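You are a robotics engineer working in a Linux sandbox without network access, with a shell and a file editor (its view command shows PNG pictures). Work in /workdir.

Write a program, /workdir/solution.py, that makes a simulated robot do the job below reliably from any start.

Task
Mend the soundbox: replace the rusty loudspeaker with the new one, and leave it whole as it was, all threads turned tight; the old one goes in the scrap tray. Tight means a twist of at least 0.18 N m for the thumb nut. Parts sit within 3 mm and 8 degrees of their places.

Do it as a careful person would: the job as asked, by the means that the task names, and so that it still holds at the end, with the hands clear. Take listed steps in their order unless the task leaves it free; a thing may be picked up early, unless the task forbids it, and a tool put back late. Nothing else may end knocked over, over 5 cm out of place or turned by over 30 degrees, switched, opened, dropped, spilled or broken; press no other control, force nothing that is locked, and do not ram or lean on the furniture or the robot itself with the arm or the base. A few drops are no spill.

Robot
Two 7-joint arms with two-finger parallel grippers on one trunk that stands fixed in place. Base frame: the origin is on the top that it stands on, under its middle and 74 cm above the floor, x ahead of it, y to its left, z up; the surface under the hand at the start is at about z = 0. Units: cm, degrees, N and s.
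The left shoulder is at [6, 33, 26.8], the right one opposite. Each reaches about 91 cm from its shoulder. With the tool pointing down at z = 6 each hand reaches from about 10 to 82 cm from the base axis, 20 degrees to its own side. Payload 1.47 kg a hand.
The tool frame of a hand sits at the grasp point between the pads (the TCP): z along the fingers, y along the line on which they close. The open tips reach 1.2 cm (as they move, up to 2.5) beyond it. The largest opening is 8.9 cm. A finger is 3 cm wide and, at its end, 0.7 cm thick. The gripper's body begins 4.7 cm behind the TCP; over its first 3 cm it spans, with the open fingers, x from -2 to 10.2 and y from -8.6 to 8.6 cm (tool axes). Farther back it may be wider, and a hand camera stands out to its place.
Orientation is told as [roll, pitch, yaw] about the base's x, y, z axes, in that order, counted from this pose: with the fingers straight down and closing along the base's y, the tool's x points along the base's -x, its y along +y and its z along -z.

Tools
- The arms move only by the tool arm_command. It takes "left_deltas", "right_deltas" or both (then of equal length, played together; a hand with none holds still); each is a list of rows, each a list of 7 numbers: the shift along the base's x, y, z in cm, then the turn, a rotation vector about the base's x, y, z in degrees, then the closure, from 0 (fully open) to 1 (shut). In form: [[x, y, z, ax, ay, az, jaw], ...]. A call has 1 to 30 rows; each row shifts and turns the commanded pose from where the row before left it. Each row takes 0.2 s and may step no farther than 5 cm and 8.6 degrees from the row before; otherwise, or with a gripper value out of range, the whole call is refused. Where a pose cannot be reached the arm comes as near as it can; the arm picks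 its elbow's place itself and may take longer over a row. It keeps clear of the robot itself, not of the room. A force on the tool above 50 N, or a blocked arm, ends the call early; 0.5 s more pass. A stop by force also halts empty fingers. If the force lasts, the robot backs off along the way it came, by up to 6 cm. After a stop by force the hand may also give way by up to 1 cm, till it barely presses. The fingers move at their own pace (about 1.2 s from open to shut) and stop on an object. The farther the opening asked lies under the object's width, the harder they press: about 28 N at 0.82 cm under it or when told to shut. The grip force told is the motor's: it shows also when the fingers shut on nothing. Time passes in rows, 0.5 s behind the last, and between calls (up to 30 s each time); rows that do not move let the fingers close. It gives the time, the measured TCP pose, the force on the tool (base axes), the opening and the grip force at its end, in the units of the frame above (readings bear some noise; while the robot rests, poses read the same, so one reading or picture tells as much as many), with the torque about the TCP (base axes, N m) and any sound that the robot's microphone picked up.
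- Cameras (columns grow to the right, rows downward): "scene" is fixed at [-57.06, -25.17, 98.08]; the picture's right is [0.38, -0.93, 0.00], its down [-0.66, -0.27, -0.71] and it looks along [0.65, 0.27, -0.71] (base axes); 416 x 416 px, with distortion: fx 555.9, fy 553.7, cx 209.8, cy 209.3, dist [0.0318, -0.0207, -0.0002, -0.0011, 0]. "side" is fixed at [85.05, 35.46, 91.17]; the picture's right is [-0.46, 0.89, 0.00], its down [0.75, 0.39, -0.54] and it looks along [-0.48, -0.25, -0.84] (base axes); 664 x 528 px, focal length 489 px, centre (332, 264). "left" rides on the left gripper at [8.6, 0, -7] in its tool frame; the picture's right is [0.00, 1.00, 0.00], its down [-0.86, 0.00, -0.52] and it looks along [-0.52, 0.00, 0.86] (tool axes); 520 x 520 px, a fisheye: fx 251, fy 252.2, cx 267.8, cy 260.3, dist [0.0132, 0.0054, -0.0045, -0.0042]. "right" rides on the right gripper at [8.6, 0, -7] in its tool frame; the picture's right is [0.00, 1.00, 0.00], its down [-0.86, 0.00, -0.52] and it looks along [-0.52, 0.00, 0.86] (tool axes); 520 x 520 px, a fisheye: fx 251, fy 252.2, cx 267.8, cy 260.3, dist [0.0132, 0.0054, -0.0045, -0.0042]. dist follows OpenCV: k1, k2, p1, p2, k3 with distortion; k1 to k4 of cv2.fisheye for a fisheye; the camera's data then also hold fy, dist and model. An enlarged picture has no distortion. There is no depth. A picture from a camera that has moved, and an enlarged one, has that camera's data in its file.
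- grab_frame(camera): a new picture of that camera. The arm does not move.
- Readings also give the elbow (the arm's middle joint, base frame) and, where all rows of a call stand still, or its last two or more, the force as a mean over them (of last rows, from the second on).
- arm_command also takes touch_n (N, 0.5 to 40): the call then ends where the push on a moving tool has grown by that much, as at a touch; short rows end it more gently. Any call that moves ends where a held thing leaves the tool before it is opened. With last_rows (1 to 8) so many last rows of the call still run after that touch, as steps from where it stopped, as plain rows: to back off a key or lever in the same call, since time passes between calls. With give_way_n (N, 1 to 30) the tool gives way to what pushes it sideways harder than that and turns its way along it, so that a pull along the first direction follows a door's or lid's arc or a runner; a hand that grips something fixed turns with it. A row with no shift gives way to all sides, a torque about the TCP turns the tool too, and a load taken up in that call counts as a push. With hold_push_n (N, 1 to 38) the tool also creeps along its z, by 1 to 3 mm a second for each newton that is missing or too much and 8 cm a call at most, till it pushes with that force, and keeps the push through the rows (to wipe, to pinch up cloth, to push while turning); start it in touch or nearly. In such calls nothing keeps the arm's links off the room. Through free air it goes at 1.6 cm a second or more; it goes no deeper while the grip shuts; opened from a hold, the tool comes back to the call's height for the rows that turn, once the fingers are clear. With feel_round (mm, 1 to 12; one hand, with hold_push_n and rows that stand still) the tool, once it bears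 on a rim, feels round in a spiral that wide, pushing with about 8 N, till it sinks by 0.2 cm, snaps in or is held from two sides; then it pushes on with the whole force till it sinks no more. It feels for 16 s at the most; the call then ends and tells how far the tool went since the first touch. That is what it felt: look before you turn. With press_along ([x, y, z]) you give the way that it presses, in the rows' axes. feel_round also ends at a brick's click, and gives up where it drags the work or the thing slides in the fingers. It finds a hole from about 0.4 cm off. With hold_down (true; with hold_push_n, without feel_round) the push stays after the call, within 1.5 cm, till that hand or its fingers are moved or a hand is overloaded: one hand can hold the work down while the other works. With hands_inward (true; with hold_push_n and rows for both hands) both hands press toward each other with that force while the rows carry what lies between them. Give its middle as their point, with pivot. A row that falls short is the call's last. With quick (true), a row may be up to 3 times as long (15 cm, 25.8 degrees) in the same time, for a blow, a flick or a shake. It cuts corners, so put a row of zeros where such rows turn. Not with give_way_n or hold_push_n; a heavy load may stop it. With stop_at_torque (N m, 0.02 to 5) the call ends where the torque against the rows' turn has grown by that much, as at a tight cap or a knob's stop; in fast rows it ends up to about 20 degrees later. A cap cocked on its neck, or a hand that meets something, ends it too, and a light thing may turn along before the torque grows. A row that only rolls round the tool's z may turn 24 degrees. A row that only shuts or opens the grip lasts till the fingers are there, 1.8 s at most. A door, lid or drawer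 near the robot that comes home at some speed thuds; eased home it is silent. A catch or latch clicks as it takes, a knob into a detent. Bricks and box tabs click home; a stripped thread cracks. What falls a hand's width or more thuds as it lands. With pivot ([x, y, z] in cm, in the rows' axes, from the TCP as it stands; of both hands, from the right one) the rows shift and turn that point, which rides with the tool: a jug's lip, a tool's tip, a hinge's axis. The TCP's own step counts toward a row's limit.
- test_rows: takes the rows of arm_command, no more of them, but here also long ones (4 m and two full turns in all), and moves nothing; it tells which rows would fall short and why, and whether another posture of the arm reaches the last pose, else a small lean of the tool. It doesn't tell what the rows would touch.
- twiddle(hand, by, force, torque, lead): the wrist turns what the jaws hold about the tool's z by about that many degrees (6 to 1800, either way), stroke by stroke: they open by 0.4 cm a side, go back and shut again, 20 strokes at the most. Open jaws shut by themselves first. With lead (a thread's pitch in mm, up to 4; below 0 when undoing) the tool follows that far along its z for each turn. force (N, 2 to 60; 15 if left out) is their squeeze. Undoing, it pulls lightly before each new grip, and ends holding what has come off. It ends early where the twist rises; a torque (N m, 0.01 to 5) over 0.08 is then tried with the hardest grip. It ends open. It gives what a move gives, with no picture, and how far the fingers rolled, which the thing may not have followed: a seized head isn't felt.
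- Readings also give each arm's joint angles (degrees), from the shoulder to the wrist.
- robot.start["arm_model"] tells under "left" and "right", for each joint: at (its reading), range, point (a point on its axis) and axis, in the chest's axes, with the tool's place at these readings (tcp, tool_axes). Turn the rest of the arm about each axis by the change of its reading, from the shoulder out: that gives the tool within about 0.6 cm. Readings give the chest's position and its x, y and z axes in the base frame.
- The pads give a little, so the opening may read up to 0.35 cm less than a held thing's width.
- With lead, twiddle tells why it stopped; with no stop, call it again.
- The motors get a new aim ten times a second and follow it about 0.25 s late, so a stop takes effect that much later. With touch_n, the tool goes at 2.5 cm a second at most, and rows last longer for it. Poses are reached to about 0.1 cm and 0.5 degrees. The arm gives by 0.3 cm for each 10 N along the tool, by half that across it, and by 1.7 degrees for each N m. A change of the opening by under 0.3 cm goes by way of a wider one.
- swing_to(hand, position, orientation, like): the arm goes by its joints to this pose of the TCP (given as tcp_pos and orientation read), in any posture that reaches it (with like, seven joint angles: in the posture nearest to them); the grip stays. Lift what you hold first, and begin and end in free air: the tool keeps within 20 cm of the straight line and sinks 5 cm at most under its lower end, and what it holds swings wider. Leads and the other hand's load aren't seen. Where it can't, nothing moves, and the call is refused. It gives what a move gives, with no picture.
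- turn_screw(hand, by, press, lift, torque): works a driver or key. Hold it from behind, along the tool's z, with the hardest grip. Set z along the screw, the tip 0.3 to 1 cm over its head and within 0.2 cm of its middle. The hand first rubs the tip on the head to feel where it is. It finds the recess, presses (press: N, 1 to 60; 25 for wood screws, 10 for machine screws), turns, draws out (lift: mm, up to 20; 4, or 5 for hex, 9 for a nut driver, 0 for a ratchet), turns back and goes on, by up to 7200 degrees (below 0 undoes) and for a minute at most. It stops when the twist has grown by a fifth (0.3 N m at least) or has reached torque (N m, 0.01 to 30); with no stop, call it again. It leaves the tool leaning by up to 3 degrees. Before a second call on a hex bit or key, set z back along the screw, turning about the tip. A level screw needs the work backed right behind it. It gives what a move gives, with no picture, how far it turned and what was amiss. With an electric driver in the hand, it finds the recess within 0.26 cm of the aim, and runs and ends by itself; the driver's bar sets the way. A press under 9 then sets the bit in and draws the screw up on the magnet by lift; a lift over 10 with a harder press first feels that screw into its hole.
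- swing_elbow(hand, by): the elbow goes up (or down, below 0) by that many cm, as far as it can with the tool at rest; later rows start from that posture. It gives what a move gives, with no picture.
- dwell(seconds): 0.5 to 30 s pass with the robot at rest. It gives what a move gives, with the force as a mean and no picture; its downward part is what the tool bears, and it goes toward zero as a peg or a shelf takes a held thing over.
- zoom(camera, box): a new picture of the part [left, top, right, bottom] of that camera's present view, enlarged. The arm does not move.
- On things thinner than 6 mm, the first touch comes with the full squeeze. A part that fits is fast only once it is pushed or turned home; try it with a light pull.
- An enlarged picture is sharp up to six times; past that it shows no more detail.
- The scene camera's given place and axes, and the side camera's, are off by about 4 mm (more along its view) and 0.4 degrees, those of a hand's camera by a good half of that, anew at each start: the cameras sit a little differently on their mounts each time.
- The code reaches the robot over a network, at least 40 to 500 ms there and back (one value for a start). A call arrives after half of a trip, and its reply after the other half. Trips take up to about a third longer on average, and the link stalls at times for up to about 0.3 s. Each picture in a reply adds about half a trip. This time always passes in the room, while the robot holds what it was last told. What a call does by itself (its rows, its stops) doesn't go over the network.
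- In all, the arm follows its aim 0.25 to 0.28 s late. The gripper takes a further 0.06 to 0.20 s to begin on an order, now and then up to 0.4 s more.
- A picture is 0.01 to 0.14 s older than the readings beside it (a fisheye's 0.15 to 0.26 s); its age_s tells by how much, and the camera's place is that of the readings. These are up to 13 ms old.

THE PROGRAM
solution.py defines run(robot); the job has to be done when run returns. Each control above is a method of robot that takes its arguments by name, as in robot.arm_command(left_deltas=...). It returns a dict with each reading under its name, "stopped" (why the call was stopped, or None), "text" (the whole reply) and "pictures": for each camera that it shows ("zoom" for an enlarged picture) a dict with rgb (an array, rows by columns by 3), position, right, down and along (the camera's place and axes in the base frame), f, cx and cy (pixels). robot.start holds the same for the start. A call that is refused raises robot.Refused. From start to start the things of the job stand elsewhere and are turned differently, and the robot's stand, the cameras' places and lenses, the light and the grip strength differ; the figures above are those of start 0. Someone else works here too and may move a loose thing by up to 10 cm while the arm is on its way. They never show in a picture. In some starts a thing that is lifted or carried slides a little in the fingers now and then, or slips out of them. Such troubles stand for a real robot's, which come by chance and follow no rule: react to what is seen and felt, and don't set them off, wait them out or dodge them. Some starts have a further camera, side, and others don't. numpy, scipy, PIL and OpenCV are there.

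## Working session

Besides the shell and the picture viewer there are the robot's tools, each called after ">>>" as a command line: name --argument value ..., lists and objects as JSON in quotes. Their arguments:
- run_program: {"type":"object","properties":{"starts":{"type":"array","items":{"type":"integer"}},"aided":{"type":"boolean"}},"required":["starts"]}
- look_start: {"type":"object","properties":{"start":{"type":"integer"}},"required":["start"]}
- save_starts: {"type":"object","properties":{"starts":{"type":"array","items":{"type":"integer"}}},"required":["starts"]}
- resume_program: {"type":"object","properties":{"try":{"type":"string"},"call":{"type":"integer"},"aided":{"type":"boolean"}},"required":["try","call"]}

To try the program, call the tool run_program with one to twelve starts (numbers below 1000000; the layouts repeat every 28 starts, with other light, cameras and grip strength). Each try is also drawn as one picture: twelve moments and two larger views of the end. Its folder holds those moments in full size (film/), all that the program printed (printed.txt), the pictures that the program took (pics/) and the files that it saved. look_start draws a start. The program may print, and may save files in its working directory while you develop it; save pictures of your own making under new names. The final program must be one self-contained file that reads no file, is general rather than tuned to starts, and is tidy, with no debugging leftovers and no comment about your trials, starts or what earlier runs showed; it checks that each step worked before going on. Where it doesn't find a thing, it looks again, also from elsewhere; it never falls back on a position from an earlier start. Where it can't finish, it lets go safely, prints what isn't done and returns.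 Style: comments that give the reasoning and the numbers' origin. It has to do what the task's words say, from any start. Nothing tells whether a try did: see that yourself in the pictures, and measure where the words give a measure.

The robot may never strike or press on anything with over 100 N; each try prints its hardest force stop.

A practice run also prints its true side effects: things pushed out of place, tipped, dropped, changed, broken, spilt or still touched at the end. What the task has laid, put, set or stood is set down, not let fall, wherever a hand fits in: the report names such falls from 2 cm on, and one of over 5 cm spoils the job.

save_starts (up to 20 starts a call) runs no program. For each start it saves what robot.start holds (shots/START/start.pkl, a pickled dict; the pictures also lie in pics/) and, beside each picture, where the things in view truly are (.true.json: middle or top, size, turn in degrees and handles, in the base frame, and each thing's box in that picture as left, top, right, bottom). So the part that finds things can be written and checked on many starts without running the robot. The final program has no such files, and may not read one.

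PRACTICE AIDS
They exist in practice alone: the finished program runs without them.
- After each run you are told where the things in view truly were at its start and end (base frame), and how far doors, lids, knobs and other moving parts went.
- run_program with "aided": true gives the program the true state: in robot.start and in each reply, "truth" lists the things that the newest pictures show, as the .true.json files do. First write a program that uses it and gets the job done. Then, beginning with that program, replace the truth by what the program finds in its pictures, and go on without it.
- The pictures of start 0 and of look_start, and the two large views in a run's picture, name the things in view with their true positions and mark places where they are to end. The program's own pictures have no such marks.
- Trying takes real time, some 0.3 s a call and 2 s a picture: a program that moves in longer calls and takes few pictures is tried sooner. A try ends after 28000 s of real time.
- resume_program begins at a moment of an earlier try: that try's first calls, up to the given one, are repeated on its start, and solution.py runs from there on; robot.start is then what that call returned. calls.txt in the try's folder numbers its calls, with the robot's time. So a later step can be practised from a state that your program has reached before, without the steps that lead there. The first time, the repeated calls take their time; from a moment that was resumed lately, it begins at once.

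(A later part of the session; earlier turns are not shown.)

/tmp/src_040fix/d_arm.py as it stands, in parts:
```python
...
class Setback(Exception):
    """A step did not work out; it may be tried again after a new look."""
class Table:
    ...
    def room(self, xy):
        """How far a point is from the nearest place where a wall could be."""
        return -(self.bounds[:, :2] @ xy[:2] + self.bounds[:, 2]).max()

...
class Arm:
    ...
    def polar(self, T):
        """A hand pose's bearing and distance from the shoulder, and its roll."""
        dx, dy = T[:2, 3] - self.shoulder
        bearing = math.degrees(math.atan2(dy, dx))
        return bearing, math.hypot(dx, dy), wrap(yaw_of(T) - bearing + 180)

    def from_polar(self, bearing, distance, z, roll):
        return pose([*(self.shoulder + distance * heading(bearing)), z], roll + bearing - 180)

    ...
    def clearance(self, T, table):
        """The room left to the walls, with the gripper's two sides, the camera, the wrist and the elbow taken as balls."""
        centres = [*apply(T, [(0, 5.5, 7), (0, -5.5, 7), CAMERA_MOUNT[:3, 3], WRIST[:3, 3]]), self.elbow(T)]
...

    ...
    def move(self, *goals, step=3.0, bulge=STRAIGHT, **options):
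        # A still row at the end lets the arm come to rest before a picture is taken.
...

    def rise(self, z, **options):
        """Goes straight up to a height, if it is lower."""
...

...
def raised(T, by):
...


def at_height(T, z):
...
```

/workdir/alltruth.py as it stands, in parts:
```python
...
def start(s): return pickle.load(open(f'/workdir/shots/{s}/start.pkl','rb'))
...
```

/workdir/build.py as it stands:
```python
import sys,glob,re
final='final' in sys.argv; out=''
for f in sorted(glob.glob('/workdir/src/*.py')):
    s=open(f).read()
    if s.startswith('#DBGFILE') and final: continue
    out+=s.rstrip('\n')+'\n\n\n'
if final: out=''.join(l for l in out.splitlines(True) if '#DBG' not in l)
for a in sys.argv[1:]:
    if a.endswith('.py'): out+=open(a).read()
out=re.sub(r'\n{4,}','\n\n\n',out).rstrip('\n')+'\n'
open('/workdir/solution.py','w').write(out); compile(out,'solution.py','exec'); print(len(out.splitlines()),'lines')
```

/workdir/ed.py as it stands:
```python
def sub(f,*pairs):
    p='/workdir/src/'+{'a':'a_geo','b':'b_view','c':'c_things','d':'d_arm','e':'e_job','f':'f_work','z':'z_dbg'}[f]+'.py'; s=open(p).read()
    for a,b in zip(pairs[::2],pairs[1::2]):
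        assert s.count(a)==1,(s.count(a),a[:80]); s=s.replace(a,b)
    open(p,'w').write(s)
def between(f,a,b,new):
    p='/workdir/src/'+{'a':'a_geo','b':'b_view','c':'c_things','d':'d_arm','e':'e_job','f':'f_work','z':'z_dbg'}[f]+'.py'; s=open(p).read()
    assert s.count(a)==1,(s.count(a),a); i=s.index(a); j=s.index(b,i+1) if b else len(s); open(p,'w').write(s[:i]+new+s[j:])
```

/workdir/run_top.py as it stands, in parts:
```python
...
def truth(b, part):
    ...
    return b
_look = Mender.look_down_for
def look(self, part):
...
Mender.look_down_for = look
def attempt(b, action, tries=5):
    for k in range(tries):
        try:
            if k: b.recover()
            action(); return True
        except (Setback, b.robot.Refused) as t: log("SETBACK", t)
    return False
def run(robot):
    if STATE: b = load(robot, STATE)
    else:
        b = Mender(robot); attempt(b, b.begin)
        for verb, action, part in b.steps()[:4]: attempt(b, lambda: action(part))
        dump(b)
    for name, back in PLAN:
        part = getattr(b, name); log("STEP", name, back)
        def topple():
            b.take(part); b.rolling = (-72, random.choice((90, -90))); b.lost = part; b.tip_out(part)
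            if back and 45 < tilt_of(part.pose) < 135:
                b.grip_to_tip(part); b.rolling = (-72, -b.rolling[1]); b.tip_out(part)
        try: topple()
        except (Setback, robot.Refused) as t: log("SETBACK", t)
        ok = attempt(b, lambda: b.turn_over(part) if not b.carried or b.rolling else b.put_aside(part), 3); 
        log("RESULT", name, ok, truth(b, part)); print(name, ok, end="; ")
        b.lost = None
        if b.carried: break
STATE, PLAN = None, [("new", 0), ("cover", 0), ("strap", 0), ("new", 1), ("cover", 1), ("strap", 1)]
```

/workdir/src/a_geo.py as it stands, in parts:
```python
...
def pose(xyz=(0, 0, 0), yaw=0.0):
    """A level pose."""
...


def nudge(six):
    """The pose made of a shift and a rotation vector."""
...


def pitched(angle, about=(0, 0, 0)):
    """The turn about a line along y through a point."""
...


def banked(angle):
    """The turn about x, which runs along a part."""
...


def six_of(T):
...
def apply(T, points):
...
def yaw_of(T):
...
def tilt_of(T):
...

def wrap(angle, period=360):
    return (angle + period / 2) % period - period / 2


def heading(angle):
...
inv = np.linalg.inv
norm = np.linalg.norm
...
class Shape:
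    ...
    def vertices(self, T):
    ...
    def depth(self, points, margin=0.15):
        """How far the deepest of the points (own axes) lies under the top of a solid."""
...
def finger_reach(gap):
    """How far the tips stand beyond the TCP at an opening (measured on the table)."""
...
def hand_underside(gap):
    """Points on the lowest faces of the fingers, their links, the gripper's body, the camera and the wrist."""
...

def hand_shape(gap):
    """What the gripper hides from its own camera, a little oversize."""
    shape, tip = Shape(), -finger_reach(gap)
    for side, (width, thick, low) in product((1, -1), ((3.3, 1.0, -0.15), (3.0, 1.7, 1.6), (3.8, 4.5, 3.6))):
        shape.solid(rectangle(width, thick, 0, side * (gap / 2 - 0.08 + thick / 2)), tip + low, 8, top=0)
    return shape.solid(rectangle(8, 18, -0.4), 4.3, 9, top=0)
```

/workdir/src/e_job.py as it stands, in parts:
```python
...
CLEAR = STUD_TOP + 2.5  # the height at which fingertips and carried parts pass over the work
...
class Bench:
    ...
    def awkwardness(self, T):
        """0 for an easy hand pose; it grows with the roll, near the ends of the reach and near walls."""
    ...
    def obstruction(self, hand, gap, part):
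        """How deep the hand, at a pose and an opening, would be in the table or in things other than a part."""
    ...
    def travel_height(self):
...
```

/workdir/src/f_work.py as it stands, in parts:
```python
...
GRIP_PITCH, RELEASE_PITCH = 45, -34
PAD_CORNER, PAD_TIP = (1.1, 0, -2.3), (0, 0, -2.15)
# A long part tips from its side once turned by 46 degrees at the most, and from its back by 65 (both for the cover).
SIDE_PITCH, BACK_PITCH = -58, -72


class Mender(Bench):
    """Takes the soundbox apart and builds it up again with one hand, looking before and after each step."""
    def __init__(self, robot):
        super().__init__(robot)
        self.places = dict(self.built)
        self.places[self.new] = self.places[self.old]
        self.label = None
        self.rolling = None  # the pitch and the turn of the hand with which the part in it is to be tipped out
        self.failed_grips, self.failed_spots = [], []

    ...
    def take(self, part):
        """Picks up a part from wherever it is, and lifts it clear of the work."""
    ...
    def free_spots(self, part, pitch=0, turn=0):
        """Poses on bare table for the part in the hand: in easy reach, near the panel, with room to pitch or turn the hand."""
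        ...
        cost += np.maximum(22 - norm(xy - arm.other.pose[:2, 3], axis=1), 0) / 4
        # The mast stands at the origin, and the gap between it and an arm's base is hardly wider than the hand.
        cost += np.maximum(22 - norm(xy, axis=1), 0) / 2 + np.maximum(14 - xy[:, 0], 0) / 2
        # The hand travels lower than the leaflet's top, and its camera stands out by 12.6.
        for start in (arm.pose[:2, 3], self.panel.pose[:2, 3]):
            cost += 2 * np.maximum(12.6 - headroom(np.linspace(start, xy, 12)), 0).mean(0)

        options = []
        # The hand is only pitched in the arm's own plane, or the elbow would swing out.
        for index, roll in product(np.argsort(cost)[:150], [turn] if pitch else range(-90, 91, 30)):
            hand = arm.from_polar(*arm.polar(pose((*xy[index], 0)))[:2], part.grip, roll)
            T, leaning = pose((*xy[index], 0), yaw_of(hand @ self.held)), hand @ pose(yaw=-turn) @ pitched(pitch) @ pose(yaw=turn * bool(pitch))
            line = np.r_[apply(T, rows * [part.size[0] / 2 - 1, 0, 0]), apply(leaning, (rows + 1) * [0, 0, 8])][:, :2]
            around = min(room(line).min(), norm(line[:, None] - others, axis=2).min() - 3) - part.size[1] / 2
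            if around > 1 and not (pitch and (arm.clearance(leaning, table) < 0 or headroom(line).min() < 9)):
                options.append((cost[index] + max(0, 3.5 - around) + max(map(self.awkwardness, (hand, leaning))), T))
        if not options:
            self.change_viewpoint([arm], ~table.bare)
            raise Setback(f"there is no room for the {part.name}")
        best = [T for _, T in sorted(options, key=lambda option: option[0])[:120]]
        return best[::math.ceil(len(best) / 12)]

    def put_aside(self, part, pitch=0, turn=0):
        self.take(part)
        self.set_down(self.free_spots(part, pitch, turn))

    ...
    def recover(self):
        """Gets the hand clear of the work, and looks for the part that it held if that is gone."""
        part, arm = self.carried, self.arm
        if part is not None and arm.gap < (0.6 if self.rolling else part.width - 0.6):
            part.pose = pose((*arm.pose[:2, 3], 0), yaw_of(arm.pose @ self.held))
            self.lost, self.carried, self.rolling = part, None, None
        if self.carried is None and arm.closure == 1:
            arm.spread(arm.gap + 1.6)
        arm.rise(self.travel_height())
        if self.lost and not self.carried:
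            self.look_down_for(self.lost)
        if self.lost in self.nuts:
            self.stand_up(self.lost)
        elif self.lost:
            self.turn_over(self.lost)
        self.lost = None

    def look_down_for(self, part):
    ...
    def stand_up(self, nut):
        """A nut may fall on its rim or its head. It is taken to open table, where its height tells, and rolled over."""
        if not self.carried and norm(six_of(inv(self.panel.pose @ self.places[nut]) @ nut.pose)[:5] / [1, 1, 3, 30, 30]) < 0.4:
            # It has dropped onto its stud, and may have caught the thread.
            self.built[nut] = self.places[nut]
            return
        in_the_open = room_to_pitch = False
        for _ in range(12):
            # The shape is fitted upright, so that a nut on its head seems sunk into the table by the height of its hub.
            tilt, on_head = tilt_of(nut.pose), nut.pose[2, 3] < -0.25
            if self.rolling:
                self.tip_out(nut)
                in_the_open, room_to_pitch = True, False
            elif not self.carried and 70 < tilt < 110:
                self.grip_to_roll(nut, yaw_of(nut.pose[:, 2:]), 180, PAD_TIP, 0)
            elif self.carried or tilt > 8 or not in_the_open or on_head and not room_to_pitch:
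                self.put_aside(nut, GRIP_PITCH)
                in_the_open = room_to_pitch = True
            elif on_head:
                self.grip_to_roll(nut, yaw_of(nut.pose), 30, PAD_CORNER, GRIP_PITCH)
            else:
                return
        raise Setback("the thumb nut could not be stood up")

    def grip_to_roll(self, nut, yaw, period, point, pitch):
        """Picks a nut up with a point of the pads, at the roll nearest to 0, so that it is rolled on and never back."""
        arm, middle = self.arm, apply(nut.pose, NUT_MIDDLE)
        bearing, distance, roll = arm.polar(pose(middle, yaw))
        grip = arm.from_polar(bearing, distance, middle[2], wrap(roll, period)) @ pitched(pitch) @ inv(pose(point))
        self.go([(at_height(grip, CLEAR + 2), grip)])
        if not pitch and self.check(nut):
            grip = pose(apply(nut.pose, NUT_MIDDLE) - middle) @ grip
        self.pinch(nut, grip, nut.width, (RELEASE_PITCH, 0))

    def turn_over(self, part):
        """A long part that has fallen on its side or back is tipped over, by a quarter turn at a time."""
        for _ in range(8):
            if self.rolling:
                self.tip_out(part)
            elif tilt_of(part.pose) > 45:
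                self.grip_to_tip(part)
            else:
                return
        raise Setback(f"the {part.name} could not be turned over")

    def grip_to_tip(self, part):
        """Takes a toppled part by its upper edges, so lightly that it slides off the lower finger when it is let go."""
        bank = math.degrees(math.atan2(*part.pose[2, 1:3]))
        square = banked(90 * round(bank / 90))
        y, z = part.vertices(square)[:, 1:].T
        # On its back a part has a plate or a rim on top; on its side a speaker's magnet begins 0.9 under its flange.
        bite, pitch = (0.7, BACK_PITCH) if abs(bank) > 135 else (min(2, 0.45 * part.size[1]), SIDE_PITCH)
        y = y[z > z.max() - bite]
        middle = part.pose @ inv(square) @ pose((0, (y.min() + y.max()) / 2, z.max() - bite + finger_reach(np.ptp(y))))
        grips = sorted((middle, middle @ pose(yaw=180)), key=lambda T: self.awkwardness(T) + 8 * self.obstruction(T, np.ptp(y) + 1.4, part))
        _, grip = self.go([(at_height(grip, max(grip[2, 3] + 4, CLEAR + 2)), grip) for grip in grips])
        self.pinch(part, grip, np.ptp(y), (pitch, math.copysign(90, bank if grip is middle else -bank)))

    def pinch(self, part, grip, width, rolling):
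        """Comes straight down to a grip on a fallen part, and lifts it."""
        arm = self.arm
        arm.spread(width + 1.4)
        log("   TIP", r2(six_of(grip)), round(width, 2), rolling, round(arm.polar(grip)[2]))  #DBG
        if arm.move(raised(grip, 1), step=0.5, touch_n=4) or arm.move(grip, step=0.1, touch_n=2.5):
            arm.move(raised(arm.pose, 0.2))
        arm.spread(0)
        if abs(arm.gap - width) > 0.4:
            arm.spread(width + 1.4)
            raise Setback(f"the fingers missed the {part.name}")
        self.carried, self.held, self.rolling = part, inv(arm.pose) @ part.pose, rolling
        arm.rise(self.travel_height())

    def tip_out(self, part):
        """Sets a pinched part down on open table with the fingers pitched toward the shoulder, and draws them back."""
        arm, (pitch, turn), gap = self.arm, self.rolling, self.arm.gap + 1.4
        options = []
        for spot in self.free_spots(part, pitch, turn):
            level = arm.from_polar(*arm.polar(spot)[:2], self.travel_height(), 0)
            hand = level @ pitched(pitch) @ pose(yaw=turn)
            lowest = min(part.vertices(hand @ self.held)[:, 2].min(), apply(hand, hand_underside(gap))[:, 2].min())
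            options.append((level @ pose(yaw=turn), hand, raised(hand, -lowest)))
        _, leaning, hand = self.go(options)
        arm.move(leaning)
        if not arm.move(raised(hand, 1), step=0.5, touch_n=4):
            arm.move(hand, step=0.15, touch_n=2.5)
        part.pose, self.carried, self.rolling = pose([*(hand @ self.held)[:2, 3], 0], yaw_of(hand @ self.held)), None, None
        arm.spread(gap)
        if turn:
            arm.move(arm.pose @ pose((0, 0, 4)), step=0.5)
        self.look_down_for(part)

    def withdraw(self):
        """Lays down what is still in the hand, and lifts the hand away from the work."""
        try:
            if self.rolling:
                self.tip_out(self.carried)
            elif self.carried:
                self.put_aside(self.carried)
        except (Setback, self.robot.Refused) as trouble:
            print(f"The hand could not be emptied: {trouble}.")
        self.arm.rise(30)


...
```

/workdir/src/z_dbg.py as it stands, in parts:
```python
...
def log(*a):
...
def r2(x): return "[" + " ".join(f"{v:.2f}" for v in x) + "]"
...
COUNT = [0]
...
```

```bash
cd /workdir; for s in 0 10 5; do echo == $s; awk '/^STEP scrap/{p=1} /^STEP fit the new/{p=0} p' runs/039_start$s/log.txt | grep -v cannot | tail -13 | cut -c1-165; done; cat runs/039_start10/printed.txt | tail -5
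```

```text
== 0
952 l arm 1  [15.70 -8.25 16.88] [-2.2, -11.6, 29.2] F [-0.6, 0.6, -1.2] gap 3.62 e -1 j 21 -62  
954 l arm 5  [18.97 -8.34 16.85] [-0.3, -0.4, 19.0] F [0.5, -0.4, -0.7] gap 3.62 e 0 j 16 -89  
   fit 51  scrap tray [13.36 -10.24 -0.08] yaw 18.7 tilt 0.1 edges 0.99 col 0.87
957 l arm 5  [13.32 -10.16 15.86] [-0.1, 0.0, 19.0] F [-0.1, -0.5, -1.4] gap 3.62 e 0 j 20 -81  
   fit 52 held rusty loudspeaker [13.31 -10.15 11.57] yaw 19.0 tilt 0.3 edges 0.88 col 0.00
   held [-0.00 0.01 -4.29 0.16 0.23 -0.13]
963 l arm 23 {'touch_n': 4} [13.36 -10.35 5.34] [-0.1, -0.5, 19.0] F [0.3, -2.0, -0.7] gap 3.62 e 2 j 16 -75  
966 l arm 11 {'touch_n': 2.5} [13.35 -10.28 4.70] [-0.2, -0.4, 18.7] F [0.0, -0.2, 0.7] gap 3.62 e 2 j 16 -75 stopped in row 10 (left hand): the force on the tool ch
968 l arm 1  [13.35 -10.29 4.69] [-0.2, -0.3, 18.7] F [0.1, 0.1, 0.1] gap 5.2 e 2 j 16 -75  
969 l arm 5  [13.35 -10.27 14.78] [-0.3, -0.3, 18.7] F [-0.3, 0.5, 0.0] gap 5.2 e 0 j 18 -80  
   fit 53  rusty loudspeaker [13.35 -10.29 0.44] yaw 18.6 tilt 0.2 edges 0.88 col 0.97
971 l arm 3  [13.27 -10.40 21.49] [-0.2, -0.3, 18.7] F [-0.3, 0.4, 0.5] gap 5.2 e -1 j 18 -82  
   fit 54  scrap tray [13.38 -10.22 -0.05] yaw 18.7 tilt 0.2 edges 0.96 col 0.97
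== 10
1395 l arm 1  [49.59 -12.41 16.85] [-0.3, -11.7, 61.9] F [0.8, -1.1, -2.3] gap 3.6 e 3 j 17 -59  
1397 l arm 4  [51.14 -10.05 17.04] [0.1, -0.1, 59.8] F [-1.0, -0.5, -1.6] gap 3.6 e 4 j 21 -69  
   fit 95  scrap tray [48.04 -15.19 -0.06] yaw 60.1 tilt 0.0 edges 0.99 col 0.95
1399 l arm 5  [48.00 -15.23 15.90] [0.2, 0.6, 59.8] F [0.1, 0.3, -0.8] gap 3.6 e 4 j 22 -64  
   fit 96 held rusty loudspeaker [47.93 -15.22 11.54] yaw 60.1 tilt 0.3 edges 0.88 col 0.00
   held [0.02 0.04 -4.36 -0.22 -0.36 0.34]
1405 l arm 23 {'touch_n': 4} [48.11 -15.23 5.38] [0.2, 0.6, 59.8] F [-0.1, 1.1, -1.6] gap 3.6 e 4 j 18 -63  
1408 l arm 10 {'touch_n': 2.5} [48.16 -15.29 4.77] [0.1, 0.5, 59.8] F [1.0, 0.0, -0.1] gap 3.6 e 4 j 18 -63 stopped in row 9 (left hand): the force on the tool chang
1409 l arm 1  [48.16 -15.29 4.76] [0.1, 0.5, 59.8] F [-0.4, -0.1, -0.1] gap 5.21 e 4 j 18 -63  
1411 l arm 5  [48.06 -15.33 14.84] [0.2, 0.2, 59.8] F [-0.1, -0.1, -0.4] gap 5.21 e 3 j 20 -64  
   fit 97  rusty loudspeaker [48.09 -15.30 0.43] yaw 60.1 tilt 0.2 edges 0.95 col 0.97
1412 l arm 3  [48.10 -15.29 21.36] [0.3, 0.1, 59.7] F [-0.8, -0.1, 0.6] gap 5.21 e 3 j 20 -65  
   fit 98  scrap tray [48.01 -15.16 -0.17] yaw 60.1 tilt 0.1 edges 0.95 col 0.97
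== 5
1231 l arm 1  [13.96 -7.98 16.85] [6.8, -9.0, 8.8] F [-0.2, -0.4, -1.7] gap 3.61 e 0 j -34 -82  
1233 l arm 8  [16.15 -5.49 16.67] [0.3, 0.1, 45.6] F [0.7, 0.2, -0.8] gap 3.61 e 4 j -40 -52  
   fit 76  scrap tray [11.93 -9.77 -0.07] yaw 45.5 tilt 0.0 edges 0.99 col 0.84
1235 l arm 5  [11.87 -9.69 15.89] [0.0, 0.4, 45.2] F [-0.7, -0.1, -0.9] gap 3.61 e 1 j -37 -51  
   fit 77 held rusty loudspeaker [11.84 -9.73 11.51] yaw -131.3 tilt 0.5 edges 0.92 col 0.00
   held [-0.01 -0.01 -4.38 0.15 -0.33 -176.52]
1241 l arm 23 {'touch_n': 4} [12.00 -9.80 5.37] [0.4, 0.1, 42.2] F [0.7, 0.6, -0.6] gap 3.61 e -4 j -36 -67  
1243 l arm 10 {'touch_n': 2.5} [11.85 -9.86 4.79] [0.4, 0.2, 42.2] F [0.0, -0.2, -0.3] gap 3.61 e -4 j -35 -67 stopped in row 8 (left hand): the force on the tool ch
1244 l arm 1  [11.85 -9.86 4.78] [0.4, 0.2, 42.2] F [-0.3, -0.2, 0.4] gap 5.19 e -4 j -35 -67  
1246 l arm 5  [11.94 -9.89 14.79] [0.3, 0.2, 42.3] F [-0.7, 0.5, 0.6] gap 5.19 e 0 j -37 -56  
   fit 78  rusty loudspeaker [11.81 -9.73 0.32] yaw -134.3 tilt 0.3 edges 0.86 col 0.97
1247 l arm 3  [11.91 -9.82 21.56] [0.3, 0.2, 42.2] F [-0.4, 0.5, 0.9] gap 5.19 e 2 j -34 -52  
   fit 79  scrap tray [11.94 -9.71 -0.06] yaw 45.5 tilt 0.0 edges 0.96 col 0.94
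Trying to take off the clamp strap: injected.
Trying to scrap the rusty loudspeaker: injected.
Trying to scrap the rusty loudspeaker: injected.
Trying to scrap the rusty loudspeaker: injected.
side
```

```bash
cd /workdir; cat > /tmp/e4.py <<'E'
from ed import *
sub('f', '''# A long part tips from its side once turned by 46 degrees at the most, and from its back by 65 (both for the cover).
SIDE_PITCH, BACK_PITCH = -58, -72
''', '',
'''        self.rolling = None  # the pitch and the turn of the hand with which the part in it is to be tipped out
''', '''        self.release = None  # the hand's pitch at which a part that was picked up as it had fallen is to be let go
''',
'''[turn] if pitch else range''', '''[0] if pitch else range''',
'''hand @ pose(yaw=-turn) @ pitched(pitch) @ pose(yaw=turn * bool(pitch))''', '''hand @ pose(yaw=turn) @ pitched(pitch)''',
'''        # The hand is only pitched in the arm's own plane, or the elbow would swing out.
''', '''        # Only at a roll of 0 does the hand pitch in the arm's own plane; at others the elbow would swing out.
''',
'''max(0, 3.5 - around)''', '''max(0, (6.5 if self.release == 0 else 3.5) - around)''',
'''(0.6 if self.rolling else part.width - 0.6)''', '''(part.width - 0.6 if self.release is None else 0.6)''',
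'''self.lost, self.carried, self.rolling = part, None, None''', '''self.lost, self.carried, self.release = part, None, None''',
'''            if self.rolling:
                self.tip_out(nut)''', '''            if self.release is not None:
                self.lay_out(nut)''',
'''            if self.rolling:
                self.tip_out(self.carried)''', '''            if self.release is not None:
                self.lay_out(self.carried)''',
'(RELEASE_PITCH, 0))', 'RELEASE_PITCH)')
between('f', '''    def turn_over(self, part):''', '''    def withdraw(self)''', '''    def turn_over(self, part):
        """A long part that has fallen on its side or back is taken to open table and tipped, a quarter turn at a time."""
        for _ in range(5):
            if self.release is None:
                if tilt_of(part.pose) < 45:
                    return
                self.grip_toppled(part)
            self.lay_out(part)
            if tilt_of(part.pose) > 45:
                self.push_over(part)
        raise Setback(f"the {part.name} could not be turned over")

    def grip_toppled(self, part):
        """Takes a toppled part across its upper 2 cm, which leaves out the cover's handle."""
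        square = banked(90 * round(bank_of(part.pose) / 90))
        y, z = part.vertices(square)[:, 1:].T
        tips = max(z.max() - 2, z.min() + 0.3)
        y = y[z > tips]
        middle = part.pose @ inv(square) @ pose((0, (y.min() + y.max()) / 2, tips + finger_reach(np.ptp(y))))
        grips = [middle @ pose(yaw=turn) @ pitched(lean, (0, 0, -1.8)) for lean in (0, 18, -18) for turn in (0, 180)]
        grips.sort(key=lambda T: self.awkwardness(T) + tilt_of(T) / 8 + 8 * self.obstruction(T, np.ptp(y) + 1.4, part))
        _, grip = self.go([(at_height(grip, max(grip[2, 3] + 4, CLEAR + 2)), grip) for grip in grips])
        self.pinch(part, grip, np.ptp(y), 0)

    def push_over(self, part):
        """Rolls a part over its far edge with the sides of the fingertips. Along the arc they lift as much as they push."""
        arm, bank, options = self.arm, bank_of(part.pose), []
        for turn in (0, 180) if abs(bank) > 170 else [180 * (bank < 0)]:
            # In these axes the part is to fall toward +y.
            level = pose([*part.pose[:2, 3], 0], yaw_of(part.pose) + turn)
            y, z = part.vertices(inv(level) @ part.pose)[:, 1:].T
            pivot = pose((0, y[z < z.min() + 0.25].max(), 0))
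            tips = pose((0, y.min(), max(z[y < y.min() + 0.25].max() - z.min() - 0.7, 0.3)))
            angles = np.linspace(0, min(85, abs(bank) - (100 if abs(bank) > 135 else 10)), 7)
            arc = [pose((0, -0.8, 0)) @ tips] + [pose((pivot @ banked(-angle) @ inv(pivot) @ tips)[:3, 3]) for angle in angles]
            for yaw in (90, -90):
                hands = [level @ T @ pose((0, -1.5, finger_reach(1.5)), yaw) for T in arc]
                options.append([at_height(hands[0], CLEAR + 2), *hands])
        options.sort(key=lambda hands: self.awkwardness(hands[1]) + 8 * self.obstruction(hands[1], 1.5, part))
        _, start, *arc = self.go(options)
        arm.spread(1.5)
        log("   PUSH", round(bank), r2(start[:3, 3]), r2(arc[-1][:3, 3]))  #DBG
        if not arm.move(start, step=0.5, touch_n=4):
            arm.move(*arc, step=0.3, touch_n=4)
        self.look_down_for(part)

    def pinch(self, part, grip, width, release):
        """Comes straight down to a grip on a fallen part, and lifts it."""
        arm = self.arm
        arm.spread(width + 1.4)
        log("   TIP", r2(six_of(grip)), round(width, 2), release, round(arm.polar(grip)[2]))  #DBG
        if arm.move(raised(grip, 1), step=0.5, touch_n=4) or arm.move(grip, step=0.1, touch_n=2.5):
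            arm.move(raised(arm.pose, 0.2))
        arm.spread(0)
        if abs(arm.gap - width) > 0.4:
            arm.spread(width + 1.4)
            raise Setback(f"the fingers missed the {part.name}")
        self.carried, self.held, self.release = part, inv(arm.pose) @ part.pose, release
        arm.rise(self.travel_height())

    def lay_out(self, part):
        """Lowers a pinched part over open table till it or a fingertip rests, lets go, and looks how it lies."""
        arm, options = self.arm, []
        for spot in self.free_spots(part, self.release):
            level = pose([*spot[:2, 3], self.travel_height()], yaw_of(spot) - yaw_of(self.held))
            hand = level @ pitched(self.release)
            lowest = np.r_[part.vertices(hand @ self.held), apply(hand, hand_underside(arm.gap))][:, 2].min()
            options.append((level, hand, raised(hand, -lowest)))
        _, leaning, hand = self.go(options)
        if not arm.move(leaning, raised(hand, 1), step=0.5, touch_n=4):
            arm.move(raised(hand, -0.5), step=0.15, touch_n=2.5)
        part.pose, self.carried, self.release = pose([*(hand @ self.held)[:2, 3], 0], yaw_of(hand @ self.held)), None, None
        arm.spread(arm.gap + 1.4)
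        self.look_down_for(part)

''')
sub('a', '''def wrap(angle''', '''def bank_of(T):
    return math.degrees(math.atan2(T[2, 1], T[2, 2]))


def wrap(angle''')
E
PYTHONPATH=. python3 /tmp/e4.py; grep -n "rolling\|tip_out" src/*.py
python3 - <<'E'
s=open('/workdir/run_top.py').read()
a=s.index('_look = Mender'); b=s.index('def attempt')
s=s[:a]+'''EXPECT = [None]
_look = Mender.look_down_for
def look(self, part):
    before = part.pose
    try: _look(self, part)
    except Setback as t: log("SETBACK", t)
    tr = truth(self, part)
    log("TRUTH", COUNT[0], part.name, tr, "seen", r2(apply(part.pose, (0, 0, part.size[2] / 2))), round(yaw_of(part.pose)), "bank", round(bank_of(part.pose)))
    if tr and CHEAT:
        (c, yaw, tilt), want = tr[0], EXPECT[0]
        opts = [pose(c, yaw + k) @ banked(s * tilt) @ pose((0, 0, -part.size[2] / 2)) for k in (0, 180) for s in (1, -1)]
        part.pose = min(opts, key=lambda T: norm(T[:3, 2] - want[:3, 2]) + 0.01 * norm(T[:3, 0] - want[:3, 0])); log("   CHEAT", COUNT[0], r2(six_of(part.pose)))
Mender.look_down_for = look
_push, _lay = Mender.push_over, Mender.lay_out
def push(self, part):
    _go, T = self.go, part.pose
    def go(options):
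        r = _go(options); d = r[-1][:3, 3] - r[1][:3, 3]; d[2] = 0; ax = np.cross([0, 0, 1], d / norm(d))
        EXPECT[0] = nudge([0, 0, 0, *(ax * 70)]) @ T; self.go = _go; return r
    self.go = go
    try: _push(self, part)
    finally: self.go = _go
def lay(self, part):
    _spread = self.arm.spread; held = self.held
    def spread(gap): EXPECT[0] = self.arm.pose @ held; self.arm.spread = _spread; _spread(gap)
    self.arm.spread = spread
    try: _lay(self, part)
    finally: self.arm.spread = _spread
Mender.push_over, Mender.lay_out = push, lay
_bank = bank_of
def away(b, part):
    # pushes a part the wrong way
    global bank_of
    real = _bank(part.pose); fake = -math.copysign(100, real if abs(real) > 45 else random.choice((1, -1)))
    calls = [fake]
    bank_of = lambda T: calls.pop() if calls else _bank(T)
    try: b.push_over(part)
    finally: bank_of = _bank
'''+s[b:]
a=s.index('        def topple'); b=s.index('        try: topple')
s=s[:a]+'''        def topple():
            b.take(part); b.release = 0; b.lost = part; b.lay_out(part); away(b, part)
            if back and 45 < tilt_of(part.pose) < 135:
                b.grip_toppled(part); b.lay_out(part); away(b, part)
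'''+s[b:]
s=s.replace('or b.rolling else','or b.release is not None else').replace('STATE, PLAN = None, [("new", 0), ("cover", 0), ("strap", 0), ("new", 1), ("cover", 1), ("strap", 1)]','CHEAT, STATE, PLAN = True, "/workdir/runs/041_start0/STATE", [("cover", 1), ("strap", 1), ("new", 1)]')
open('/workdir/run_top.py','w').write(s)
E
ls runs/041_start*/state*; for s in 0 12; do t=$(ls runs/041_start$s/state* | grep -o "state[0-9]*" | tr -d a-z); awk -v t=$t '$2>t-2 && $2<t+1' runs/041_start$s/calls.txt; done
```

```text
runs/041_start0/state808.pk
runs/041_start12/state994.pk
249 806.1 s arm_command
250 807.9 s arm_command
251 808.1 s zoom
358 992.5 s arm_command
359 993.9 s arm_command
360 994.1 s zoom
```

```bash
cd /workdir; sed -i 's#041_start0/STATE#041_start0/state808.pk#' run_top.py; python3 build.py run_top.py
```

```text
1796 lines
```

>>> resume_program --try "041_start0" --call 251 --aided true

```text
start 0: the program ran to its end; ended at 1031 s after 119 calls; force stops 0; side effects: none; picture: runs/042_start0/film.png
truly, at the start (base frame, cm): speaker panel middle [38.3, 12.7, 4.5], turned -103.0 degrees; new loudspeaker middle [60.2, 37.6, 2.3], turned -136.0 degrees; rear cover middle [38.3, 12.7, 5.7], turned -103.0 degrees; thumb nut middle [39.6, 18.4, 8.0], turned -103.0 degrees; thumb nut middle [36.9, 6.9, 8.0], turned -103.0 degrees; pod scrap top [13.4, -10.3, 0.4], turned -161.0 degrees; leaflet middle [60.2, -2.1, 13.3], turned -132.0 degrees; spares board middle [53.3, 40.2, 0.8], turned -147.0 degrees; scrap tray middle [13.4, -10.3, 1.5], turned -161.0 degrees
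truly, at the end (base frame, cm): speaker panel middle [38.1, 12.7, 4.5], turned -103.0 degrees; new loudspeaker middle [66.0, 53.8, 1.6], turned 139.0 degrees; clamp strap middle [46.2, 53.8, 0.6], turned 57.0 degrees; rear cover middle [27.6, 48.5, 2.9], turned 34.0 degrees; thumb nut middle [19.9, 12.0, 0.8], turned -169.0 degrees; thumb nut middle [34.0, 36.0, 0.8], turned -106.0 degrees; rusty loudspeaker middle [38.1, 12.7, 4.4], turned -103.0 degrees; pod scrap top [13.4, -10.3, 0.4], turned -161.0 degrees; spares board middle [53.3, 40.2, 0.8], turned -147.0 degrees
cover True; strap True; new True;
```

```bash
cd /workdir; grep -E "^STEP|SETBACK|TRUTH|RESULT|TIP|toppled|PUSH|touch_n': 4" runs/042_start0/log.txt | cut -c1-160
```

```text
STEP cover 1
843 l arm 24 {'touch_n': 4} [28.03 47.92 8.19] [0.2, 0.3, -145.8] F [1.7, 0.2, -0.7] gap 1.59 e 8 j -35 19  
   fit 4 toppled rear cover [28.05 48.03 -0.03] yaw 34.0 tilt 0.5 edges 0.83 col 0.00
TRUTH 5 rear cover [([28.0, 48.0, 2.9], 34.0, 0)] seen [28.04 48.06 2.92] -146 bank 0
   PUSH -100 [30.94 43.65 6.28] [25.37 51.90 8.71]
866 l arm 16 {'touch_n': 4} [31.02 43.69 6.38] [0.1, -0.1, 124.2] F [-0.2, 0.3, 0.1] gap 1.51 e 12 j -56 -50  
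873 l arm 30 {'touch_n': 4} [26.74 49.90 9.44] [-0.4, 0.0, 124.2] F [-0.6, 0.3, -0.3] gap 1.57 e 16 j -55 -62  
876 l arm 10 {'touch_n': 4} [25.40 51.80 8.67] [-0.4, 0.0, 124.1] F [0.4, 0.2, 0.9] gap 1.54 e 17 j -59 -65  
   fit 6 toppled rear cover [27.66 48.52 -0.06] yaw 33.9 tilt 0.1 edges 0.83 col 0.00
TRUTH 7 rear cover [([27.6, 48.5, 2.9], 34.0, 0)] seen [27.66 48.52 2.92] -146 bank 0
RESULT cover True [([27.6, 48.5, 2.9], 34.0, 0)]
STEP strap 1
920 l arm 24 {'touch_n': 4} [45.93 53.92 3.88] [0.3, 0.3, -122.0] F [0.0, -0.7, -0.6] gap 1.81 e -7 j -42 12  
   fit 11 toppled clamp strap [46.02 53.96 0.30] yaw 57.3 tilt 179.3 edges 0.93 col 0.00
TRUTH 11 clamp strap [([46.0, 54.0, 0.6], 57.0, 0)] seen [46.01 53.96 -0.25] 57 bank -179
   PUSH 100 [43.32 55.74 2.90] [45.70 54.20 4.33]
943 l arm 23 {'touch_n': 4} [43.41 55.77 2.91] [0.2, -0.1, 146.9] F [0.9, 0.1, -0.9] gap 1.42 e -7 j -43 -84  
947 l arm 16 {'touch_n': 4} [45.71 54.29 4.37] [-0.2, 0.2, 146.9] F [0.9, -0.3, -0.2] gap 1.42 e -7 j -43 -79  
   fit 12 toppled clamp strap [46.15 53.92 -0.07] yaw 56.8 tilt 5.2 edges 0.72 col 0.00
TRUTH 13 clamp strap [([46.2, 53.8, 0.6], 57.0, 0)] seen [46.23 53.83 0.55] -123 bank 0
RESULT strap True [([46.2, 53.8, 0.6], 57.0, 0)]
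STEP new 1
989 l arm 24 {'touch_n': 4} [65.95 54.01 5.25] [0.2, 0.0, 139.4] F [-0.4, -0.2, -0.7] gap 3.59 e -6 j -26 -73  
   fit 17 toppled new loudspeaker [66.08 53.95 0.39] yaw 138.8 tilt 179.5 edges 0.99 col 0.00
TRUTH 17 new loudspeaker [([66.1, 53.9, 1.6], 139.0, 0)] seen [66.09 53.94 -1.16] 139 bank 180
   PUSH -100 [69.25 57.52 2.80] [65.53 53.25 7.51]
1013 l arm 23 {'touch_n': 4} [69.12 57.55 2.87] [-0.3, 0.0, 49.2] F [0.1, -0.4, 0.1] gap 1.56 e -2 j -10 -157  
1020 l arm 30 {'touch_n': 4} [66.06 53.86 7.38] [0.2, -0.2, 48.7] F [-0.5, 0.1, -0.4] gap 1.56 e -2 j -10 -155  
1022 l arm 4 {'touch_n': 4} [65.55 53.27 7.56] [0.2, -0.2, 48.7] F [0.2, 0.5, -0.4] gap 1.56 e -2 j -10 -155  
   fit 18 toppled new loudspeaker [65.96 53.84 0.08] yaw 138.5 tilt 0.2 edges 0.85 col 0.00
TRUTH 19 new loudspeaker [([66.0, 53.8, 1.6], 139.0, 0)] seen [65.98 53.86 1.55] -42 bank 0
RESULT new True [([66.0, 53.8, 1.6], 139.0, 0)]
```

```bash
cd /workdir; cat > /tmp/e5.py <<'E'
from ed import *
sub('f', '''PAD_CORNER, PAD_TIP = (1.1, 0, -2.3), (0, 0, -2.15)
''', '''PAD_CORNER, PAD_TIP = (1.1, 0, -2.3), (0, 0, -2.15)
# A long part tips from its side once turned by 46 degrees at the most, and from its back by 65 (both for the cover).
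SIDE_PITCH, BACK_PITCH = 56, 70
''',
'''        self.release = None  # the hand's pitch at which a part that was picked up as it had fallen is to be let go
''', '''        self.release = None  # the pitch and the turn of the hand at which a fallen part in it is to be let go
''',
'''[0] if pitch else range''', '''[turn] if pitch else range''',
'''hand @ pose(yaw=turn) @ pitched(pitch)''', '''hand @ pose(yaw=-turn) @ pitched(pitch)''',
'''        # Only at a roll of 0 does the hand pitch in the arm's own plane; at others the elbow would swing out.
''', '''        # The hand is only pitched in the arm's own plane, or the elbow would swing out.
''',
'''max(0, (6.5 if self.release == 0 else 3.5) - around)''', '''max(0, 3.5 - around)''',
'(part.width - 0.6 if self.release is None else 0.6)', '(0.6 if self.release else part.width - 0.6)',
'''            if self.release is not None:
                self.lay_out(nut)''', '''            if self.release:
                self.tip_out(nut)''',
'''            if self.release is not None:
                self.lay_out(self.carried)''', '''            if self.release:
                self.tip_out(self.carried)''',
'nut.width, RELEASE_PITCH)', 'nut.width, (RELEASE_PITCH, 0))')
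between('f', '''    def turn_over(self, part):''', '''    def pinch(self''', '''    def turn_over(self, part):
        """A long part that has fallen on its side or back is tipped over, by a quarter turn at a time."""
        for _ in range(8):
            if self.release:
                self.tip_out(part)
            elif tilt_of(part.pose) > 45:
                self.grip_to_tip(part)
            else:
                return
        raise Setback(f"the {part.name} could not be turned over")

    def grip_to_tip(self, part):
        """Takes a toppled part by its upper edges alone, so that it slides off the lower finger when it is let go."""
        bank = bank_of(part.pose)
        square = banked(90 * round(bank / 90))
        y, z = part.vertices(square)[:, 1:].T
        # On its back a part has a plate or a rim on top; on its side a speaker's magnet begins 0.9 under its flange.
        bite, pitch = (0.7, BACK_PITCH) if abs(bank) > 135 else (min(1.8, 0.4 * part.size[1]), SIDE_PITCH)
        y = y[z > z.max() - bite]
        middle = part.pose @ inv(square) @ pose((0, (y.min() + y.max()) / 2, z.max() - bite + finger_reach(np.ptp(y))))
        grips = sorted((middle, middle @ pose(yaw=180)), key=lambda T: self.awkwardness(T) + 8 * self.obstruction(T, np.ptp(y) + 1.4, part))
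        _, grip = self.go([(at_height(grip, max(grip[2, 3] + 4, CLEAR + 2)), grip) for grip in grips])
        self.pinch(part, grip, np.ptp(y), (pitch, math.copysign(90, -bank if grip is middle else bank)))

''')
between('f', '''    def lay_out(self, part):''', '''    def withdraw(self)''', '''    def tip_out(self, part):
        """Lowers a pinched part over open table with the hand pitched, lets it tip, and looks how it lies."""
        arm, (pitch, turn), gap = self.arm, self.release, self.arm.gap + 1.2
        options = []
        for spot in self.free_spots(part, pitch, turn):
            level = arm.from_polar(*arm.polar(spot)[:2], self.travel_height(), 0)
            hand = level @ pitched(pitch) @ pose(yaw=turn)
            lowest = np.r_[part.vertices(hand @ self.held), apply(hand, hand_underside(gap))][:, 2].min()
            options.append((level @ pose(yaw=turn), hand, raised(hand, -lowest)))
        _, leaning, hand = self.go(options)
        arm.move(leaning)
        if not arm.move(raised(hand, 1), step=0.5, touch_n=4):
            arm.move(hand, step=0.15, touch_n=2.5)
        part.pose, self.carried, self.release = pose([*(hand @ self.held)[:2, 3], 0], yaw_of(hand @ self.held)), None, None
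        arm.spread(gap)
        if turn:
            # Drawn back level, the upper finger pushes the part on over its edge and the lower one gets out from under it.
            arm.move(pose([*(4 * heading(arm.polar(hand)[0] + 180)), 0.2]) @ arm.pose, step=0.4, touch_n=6)
        self.look_down_for(part)

''')
sub('f', '''            line = np.r_[apply(T, rows * [part.size[0] / 2 - 1, 0, 0]), apply(leaning, (rows + 1) * [0, 0, 8])][:, :2]
            around = min(room(line).min(), norm(line[:, None] - others, axis=2).min() - 3) - part.size[1] / 2
            if around > 1 and not (pitch and (arm.clearance(leaning, table) < 0 or headroom(line).min() < 9)):
''', '''            leaning = leaning @ pose(yaw=turn * bool(pitch))
            line = apply(T, rows * [part.size[0] / 2 - 1, 0, 0])[:, :2]
            around = min(room(line).min(), norm(line[:, None] - others, axis=2).min() - 3) - part.size[1] / 2
            if around > 1 and not (pitch and self.is_cramped(leaning, headroom)):
''', '''    def put_aside(self''', '''    def is_cramped(self, hand, headroom):
        """Whether a pitched hand, or the wrist that is then low behind it, would come near walls, leaflet or things."""
        behind = np.array(list(product((-5, 0, 5), (-5, 0, 5), range(8, 31, 3))))
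        points = np.r_[apply(hand, hand_underside(6)[::5]), apply(hand, behind) - [0, 0, 3]]
        things = [thing for thing in self.things if thing is not self.carried]
        return (self.arm.clearance(hand, self.table) < 0 or headroom(points).min() < 3
                or any(thing.depth(apply(inv(thing.pose), points), 1) for thing in things))

    def put_aside(self''')
E
PYTHONPATH=. python3 /tmp/e5.py
python3 - <<'E'
s=open('/workdir/run_top.py').read()
a=s.index('_push, _lay'); b=s.index('def attempt')
s=s[:a]+'''_tip = Mender.tip_out
def tip(self, part):
    _spread = self.arm.spread; held = self.held
    def spread(gap): EXPECT[0] = self.arm.pose @ held; self.arm.spread = _spread; _spread(gap); log("   LET GO bank", round(bank_of(EXPECT[0])), "low", round(part.vertices(EXPECT[0])[:, 2].min(), 2))
    self.arm.spread = spread
    try: _tip(self, part)
    finally: self.arm.spread = _spread
Mender.tip_out = tip
'''+s[b:]
a=s.index('        def topple'); b=s.index('        try: topple')
s=s[:a]+'''        def topple():
            b.take(part); b.release = (85, random.choice((90, -90))); b.lost = part; b.tip_out(part)
            for _ in range(2):
                if back and 45 < tilt_of(part.pose) < 135:
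                    b.grip_to_tip(part); b.release = (80, -b.release[1]); b.tip_out(part)
'''+s[b:]
s=s.replace('or b.release is not None else','or b.release else')
open('/workdir/run_top.py','w').write(s)
E
python3 build.py run_top.py
```

```text
1774 lines
```

>>> resume_program --try "041_start0" --call 251 --aided true

```text
start 0: the program ran to its end; ended at 895 s after 38 calls; force stops 0; side effects: pod cover is still touched; picture: runs/043_start0/film.png
truly, at the start (base frame, cm): speaker panel middle [38.3, 12.7, 4.5], turned -103.0 degrees; new loudspeaker middle [60.2, 37.6, 2.3], turned -136.0 degrees; rear cover middle [38.3, 12.7, 5.7], turned -103.0 degrees; thumb nut middle [39.6, 18.4, 8.0], turned -103.0 degrees; thumb nut middle [36.9, 6.9, 8.0], turned -103.0 degrees; pod scrap top [13.4, -10.3, 0.4], turned -161.0 degrees; leaflet middle [60.2, -2.1, 13.3], turned -132.0 degrees; spares board middle [53.3, 40.2, 0.8], turned -147.0 degrees; scrap tray middle [13.4, -10.3, 1.5], turned -161.0 degrees
truly, at the end (base frame, cm): speaker panel middle [38.1, 12.7, 4.5], turned -103.0 degrees; new loudspeaker middle [60.2, 37.6, 2.3], turned -136.0 degrees; clamp strap middle [56.0, 23.9, 0.6], turned -10.0 degrees; rear cover middle [51.7, 60.1, 11.2], turned -59.0 degrees; thumb nut middle [19.9, 12.0, 0.8], turned -169.0 degrees; thumb nut middle [34.0, 36.0, 0.8], turned -106.0 degrees; rusty loudspeaker middle [38.1, 12.7, 4.4], turned -103.0 degrees; pod scrap top [13.4, -10.3, 0.4], turned -161.0 degrees; spares board middle [53.3, 40.2, 0.8], turned -147.0 degrees
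cover False;
```

```bash
cd /workdir; grep -E "^STEP|SETBACK|TRUTH|RESULT|TIP|toppled|PUSH|LET GO|stopped" runs/043_start0/log.txt | cut -c1-160
```

```text
STEP cover 1
847 l arm 26 {'touch_n': 4} [48.03 58.11 10.46] [-85.2, -0.4, 120.6] F [-0.3, 0.2, -0.9] gap 1.58 e 20 j 47 -143 stopped in row 19 (left hand): the arm was bloc
SETBACK the left arm was stopped: stopped in row 19 (left hand): the arm was blocked (forearm on something outside); the commanded pose is now the measured one
863 l arm 26 {'touch_n': 4} [47.94 58.05 11.67] [-85.4, 0.2, 120.9] F [0.5, 0.6, -2.4] gap 1.58 e 20 j 49 -144 stopped in row 19 (left hand): the arm was blocke
SETBACK the left arm was stopped: stopped in row 19 (left hand): the arm was blocked (forearm on something outside); the commanded pose is now the measured one
878 l arm 26 {'touch_n': 4} [47.93 58.15 10.29] [-84.7, 0.0, 120.4] F [-0.6, -0.3, -0.4] gap 1.58 e 20 j 46 -142 stopped in row 19 (left hand): the arm was bloc
SETBACK the left arm was stopped: stopped in row 19 (left hand): the arm was blocked (forearm on something outside); the commanded pose is now the measured one
894 l arm 26 {'touch_n': 4} [47.89 57.93 11.64] [-85.2, 0.0, 120.7] F [0.7, -0.6, -1.1] gap 1.58 e 20 j 49 -144 stopped in row 20 (left hand): the arm was block
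SETBACK the left arm was stopped: stopped in row 20 (left hand): the arm was blocked (forearm on something outside); the commanded pose is now the measured one
RESULT cover False [([51.7, 60.1, 11.2], -59.0, 85)]
```

```bash
cd /workdir; cat > /tmp/e6.py <<'E'
from ed import *
sub('f', 'SIDE_PITCH, BACK_PITCH = 56, 70', 'SIDE_PITCH, BACK_PITCH = 56, 63',
'''            leaning = leaning @ pose(yaw=turn * bool(pitch))
''', '',
'''            if around > 1 and not (pitch and self.is_cramped(leaning, headroom)):
''', '''            if around > 1 and not (pitch and self.is_cramped(leaning, turn, headroom)):
''',
'''hand @ pose(yaw=-turn) @ pitched(pitch)''', '''hand @ pose(yaw=-turn) @ pitched(pitch)''',
'''            lowest = np.r_[part.vertices(hand @ self.held), apply(hand, hand_underside(gap))][:, 2].min()
''', '''            lowest = np.r_[part.vertices(hand @ self.held), pitched_underside(level @ pitched(pitch), turn, gap)][:, 2].min()
''')
between('f', '''    def is_cramped(self''', '''    def put_aside(self''', '''    def is_cramped(self, leaning, turn, headroom):
        """Whether a pitched hand, or the wrist that is then low behind it, would come near walls, leaflet or things."""
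        points = pitched_underside(leaning, turn, 6)
        things = [thing for thing in self.things if thing is not self.carried]
        return (self.arm.clearance(leaning @ pose(yaw=turn), self.table) < 0 or headroom(points).min() < 3
                or any(thing.depth(apply(inv(thing.pose), points), 1) for thing in things))

''')
sub('a', '''def hand_shape(gap):''', '''def pitched_underside(leaning, turn, gap):
    """The same for a hand pitched in its arm's plane and then turned, with the wrist's housing as balls of radius 7."""
    housing = apply(leaning, list(product((0, 7.6), (-7, 0, 7), (18, 24.7)))) - [0, 0, 7]
    return np.r_[apply(leaning @ pose(yaw=turn), hand_underside(gap)), housing]


def hand_shape(gap):''')
E
PYTHONPATH=. python3 /tmp/e6.py; sed -i 's/b.release = (80, -b.release/b.release = (70, -b.release/' run_top.py; python3 - <<'E'
s=open('/workdir/run_top.py').read()
s=s.replace('def run(robot):','''_cr = Mender.is_cramped
Mender.is_cramped = lambda self, leaning, turn, headroom: _cr(self, raised(leaning, 9 * (tilt_of(leaning) > 80)), turn, headroom)
def run(robot):''')
open('/workdir/run_top.py','w').write(s)
E
sed -i 's/product((0, 7.6), (-7, 0, 7), (18, 24.7))/product((0, 7.6), (-7, 0, 7), [24.7])/' src/a_geo.py; python3 build.py run_top.py
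```

```text
1780 lines
```

>>> resume_program --try "041_start0" --call 251 --aided true

```text
start 0: the program ran to its end; ended at 1177 s after 1008 calls; force stops 0; side effects: pod strap is still touched; picture: runs/044_start0/film.png
truly, at the start (base frame, cm): speaker panel middle [38.3, 12.7, 4.5], turned -103.0 degrees; new loudspeaker middle [60.2, 37.6, 2.3], turned -136.0 degrees; rear cover middle [38.3, 12.7, 5.7], turned -103.0 degrees; thumb nut middle [39.6, 18.4, 8.0], turned -103.0 degrees; thumb nut middle [36.9, 6.9, 8.0], turned -103.0 degrees; pod scrap top [13.4, -10.3, 0.4], turned -161.0 degrees; leaflet middle [60.2, -2.1, 13.3], turned -132.0 degrees; spares board middle [53.3, 40.2, 0.8], turned -147.0 degrees; scrap tray middle [13.4, -10.3, 1.5], turned -161.0 degrees
truly, at the end (base frame, cm): speaker panel middle [38.1, 12.7, 4.5], turned -103.0 degrees; new loudspeaker middle [60.2, 37.6, 2.3], turned -136.0 degrees; clamp strap middle [56.0, 24.0, 36.4], turned -10.0 degrees; rear cover middle [50.2, 59.3, 2.9], turned -59.0 degrees; thumb nut middle [19.9, 12.0, 0.8], turned -169.0 degrees; thumb nut middle [34.0, 36.0, 0.8], turned -106.0 degrees; rusty loudspeaker middle [38.1, 12.7, 4.4], turned -103.0 degrees; pod scrap top [13.4, -10.3, 0.4], turned -161.0 degrees; leaflet middle [60.2, -2.1, 13.3], turned -132.0 degrees; spares board middle [53.3, 40.2, 0.8], turned -147.0 degrees
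cover True; strap False;
```

```bash
cd /workdir; grep -E "^STEP|SETBACK|TRUTH|RESULT|TIP|toppled|PUSH|LET GO|stopped" runs/044_start0/log.txt | cut -c1-160
```

```text
STEP cover 1
   LET GO bank -85 low 8.76
   fit 4 toppled rear cover [50.21 59.34 -0.03] yaw 121.0 tilt 0.5 edges 0.82 col 0.00
TRUTH 5 rear cover [([50.2, 59.3, 2.9], -59.0, 0)] seen [50.19 59.32 2.92] 121 bank 0
RESULT cover True [([50.2, 59.3, 2.9], -59.0, 0)]
STEP strap 1
SETBACK it found no way there; nothing moved
SETBACK it found no way there; nothing moved
SETBACK it found no way there; nothing moved
SETBACK it found no way there; nothing moved
RESULT strap False [([56.0, 24.0, 36.4], -10.0, 0)]
```

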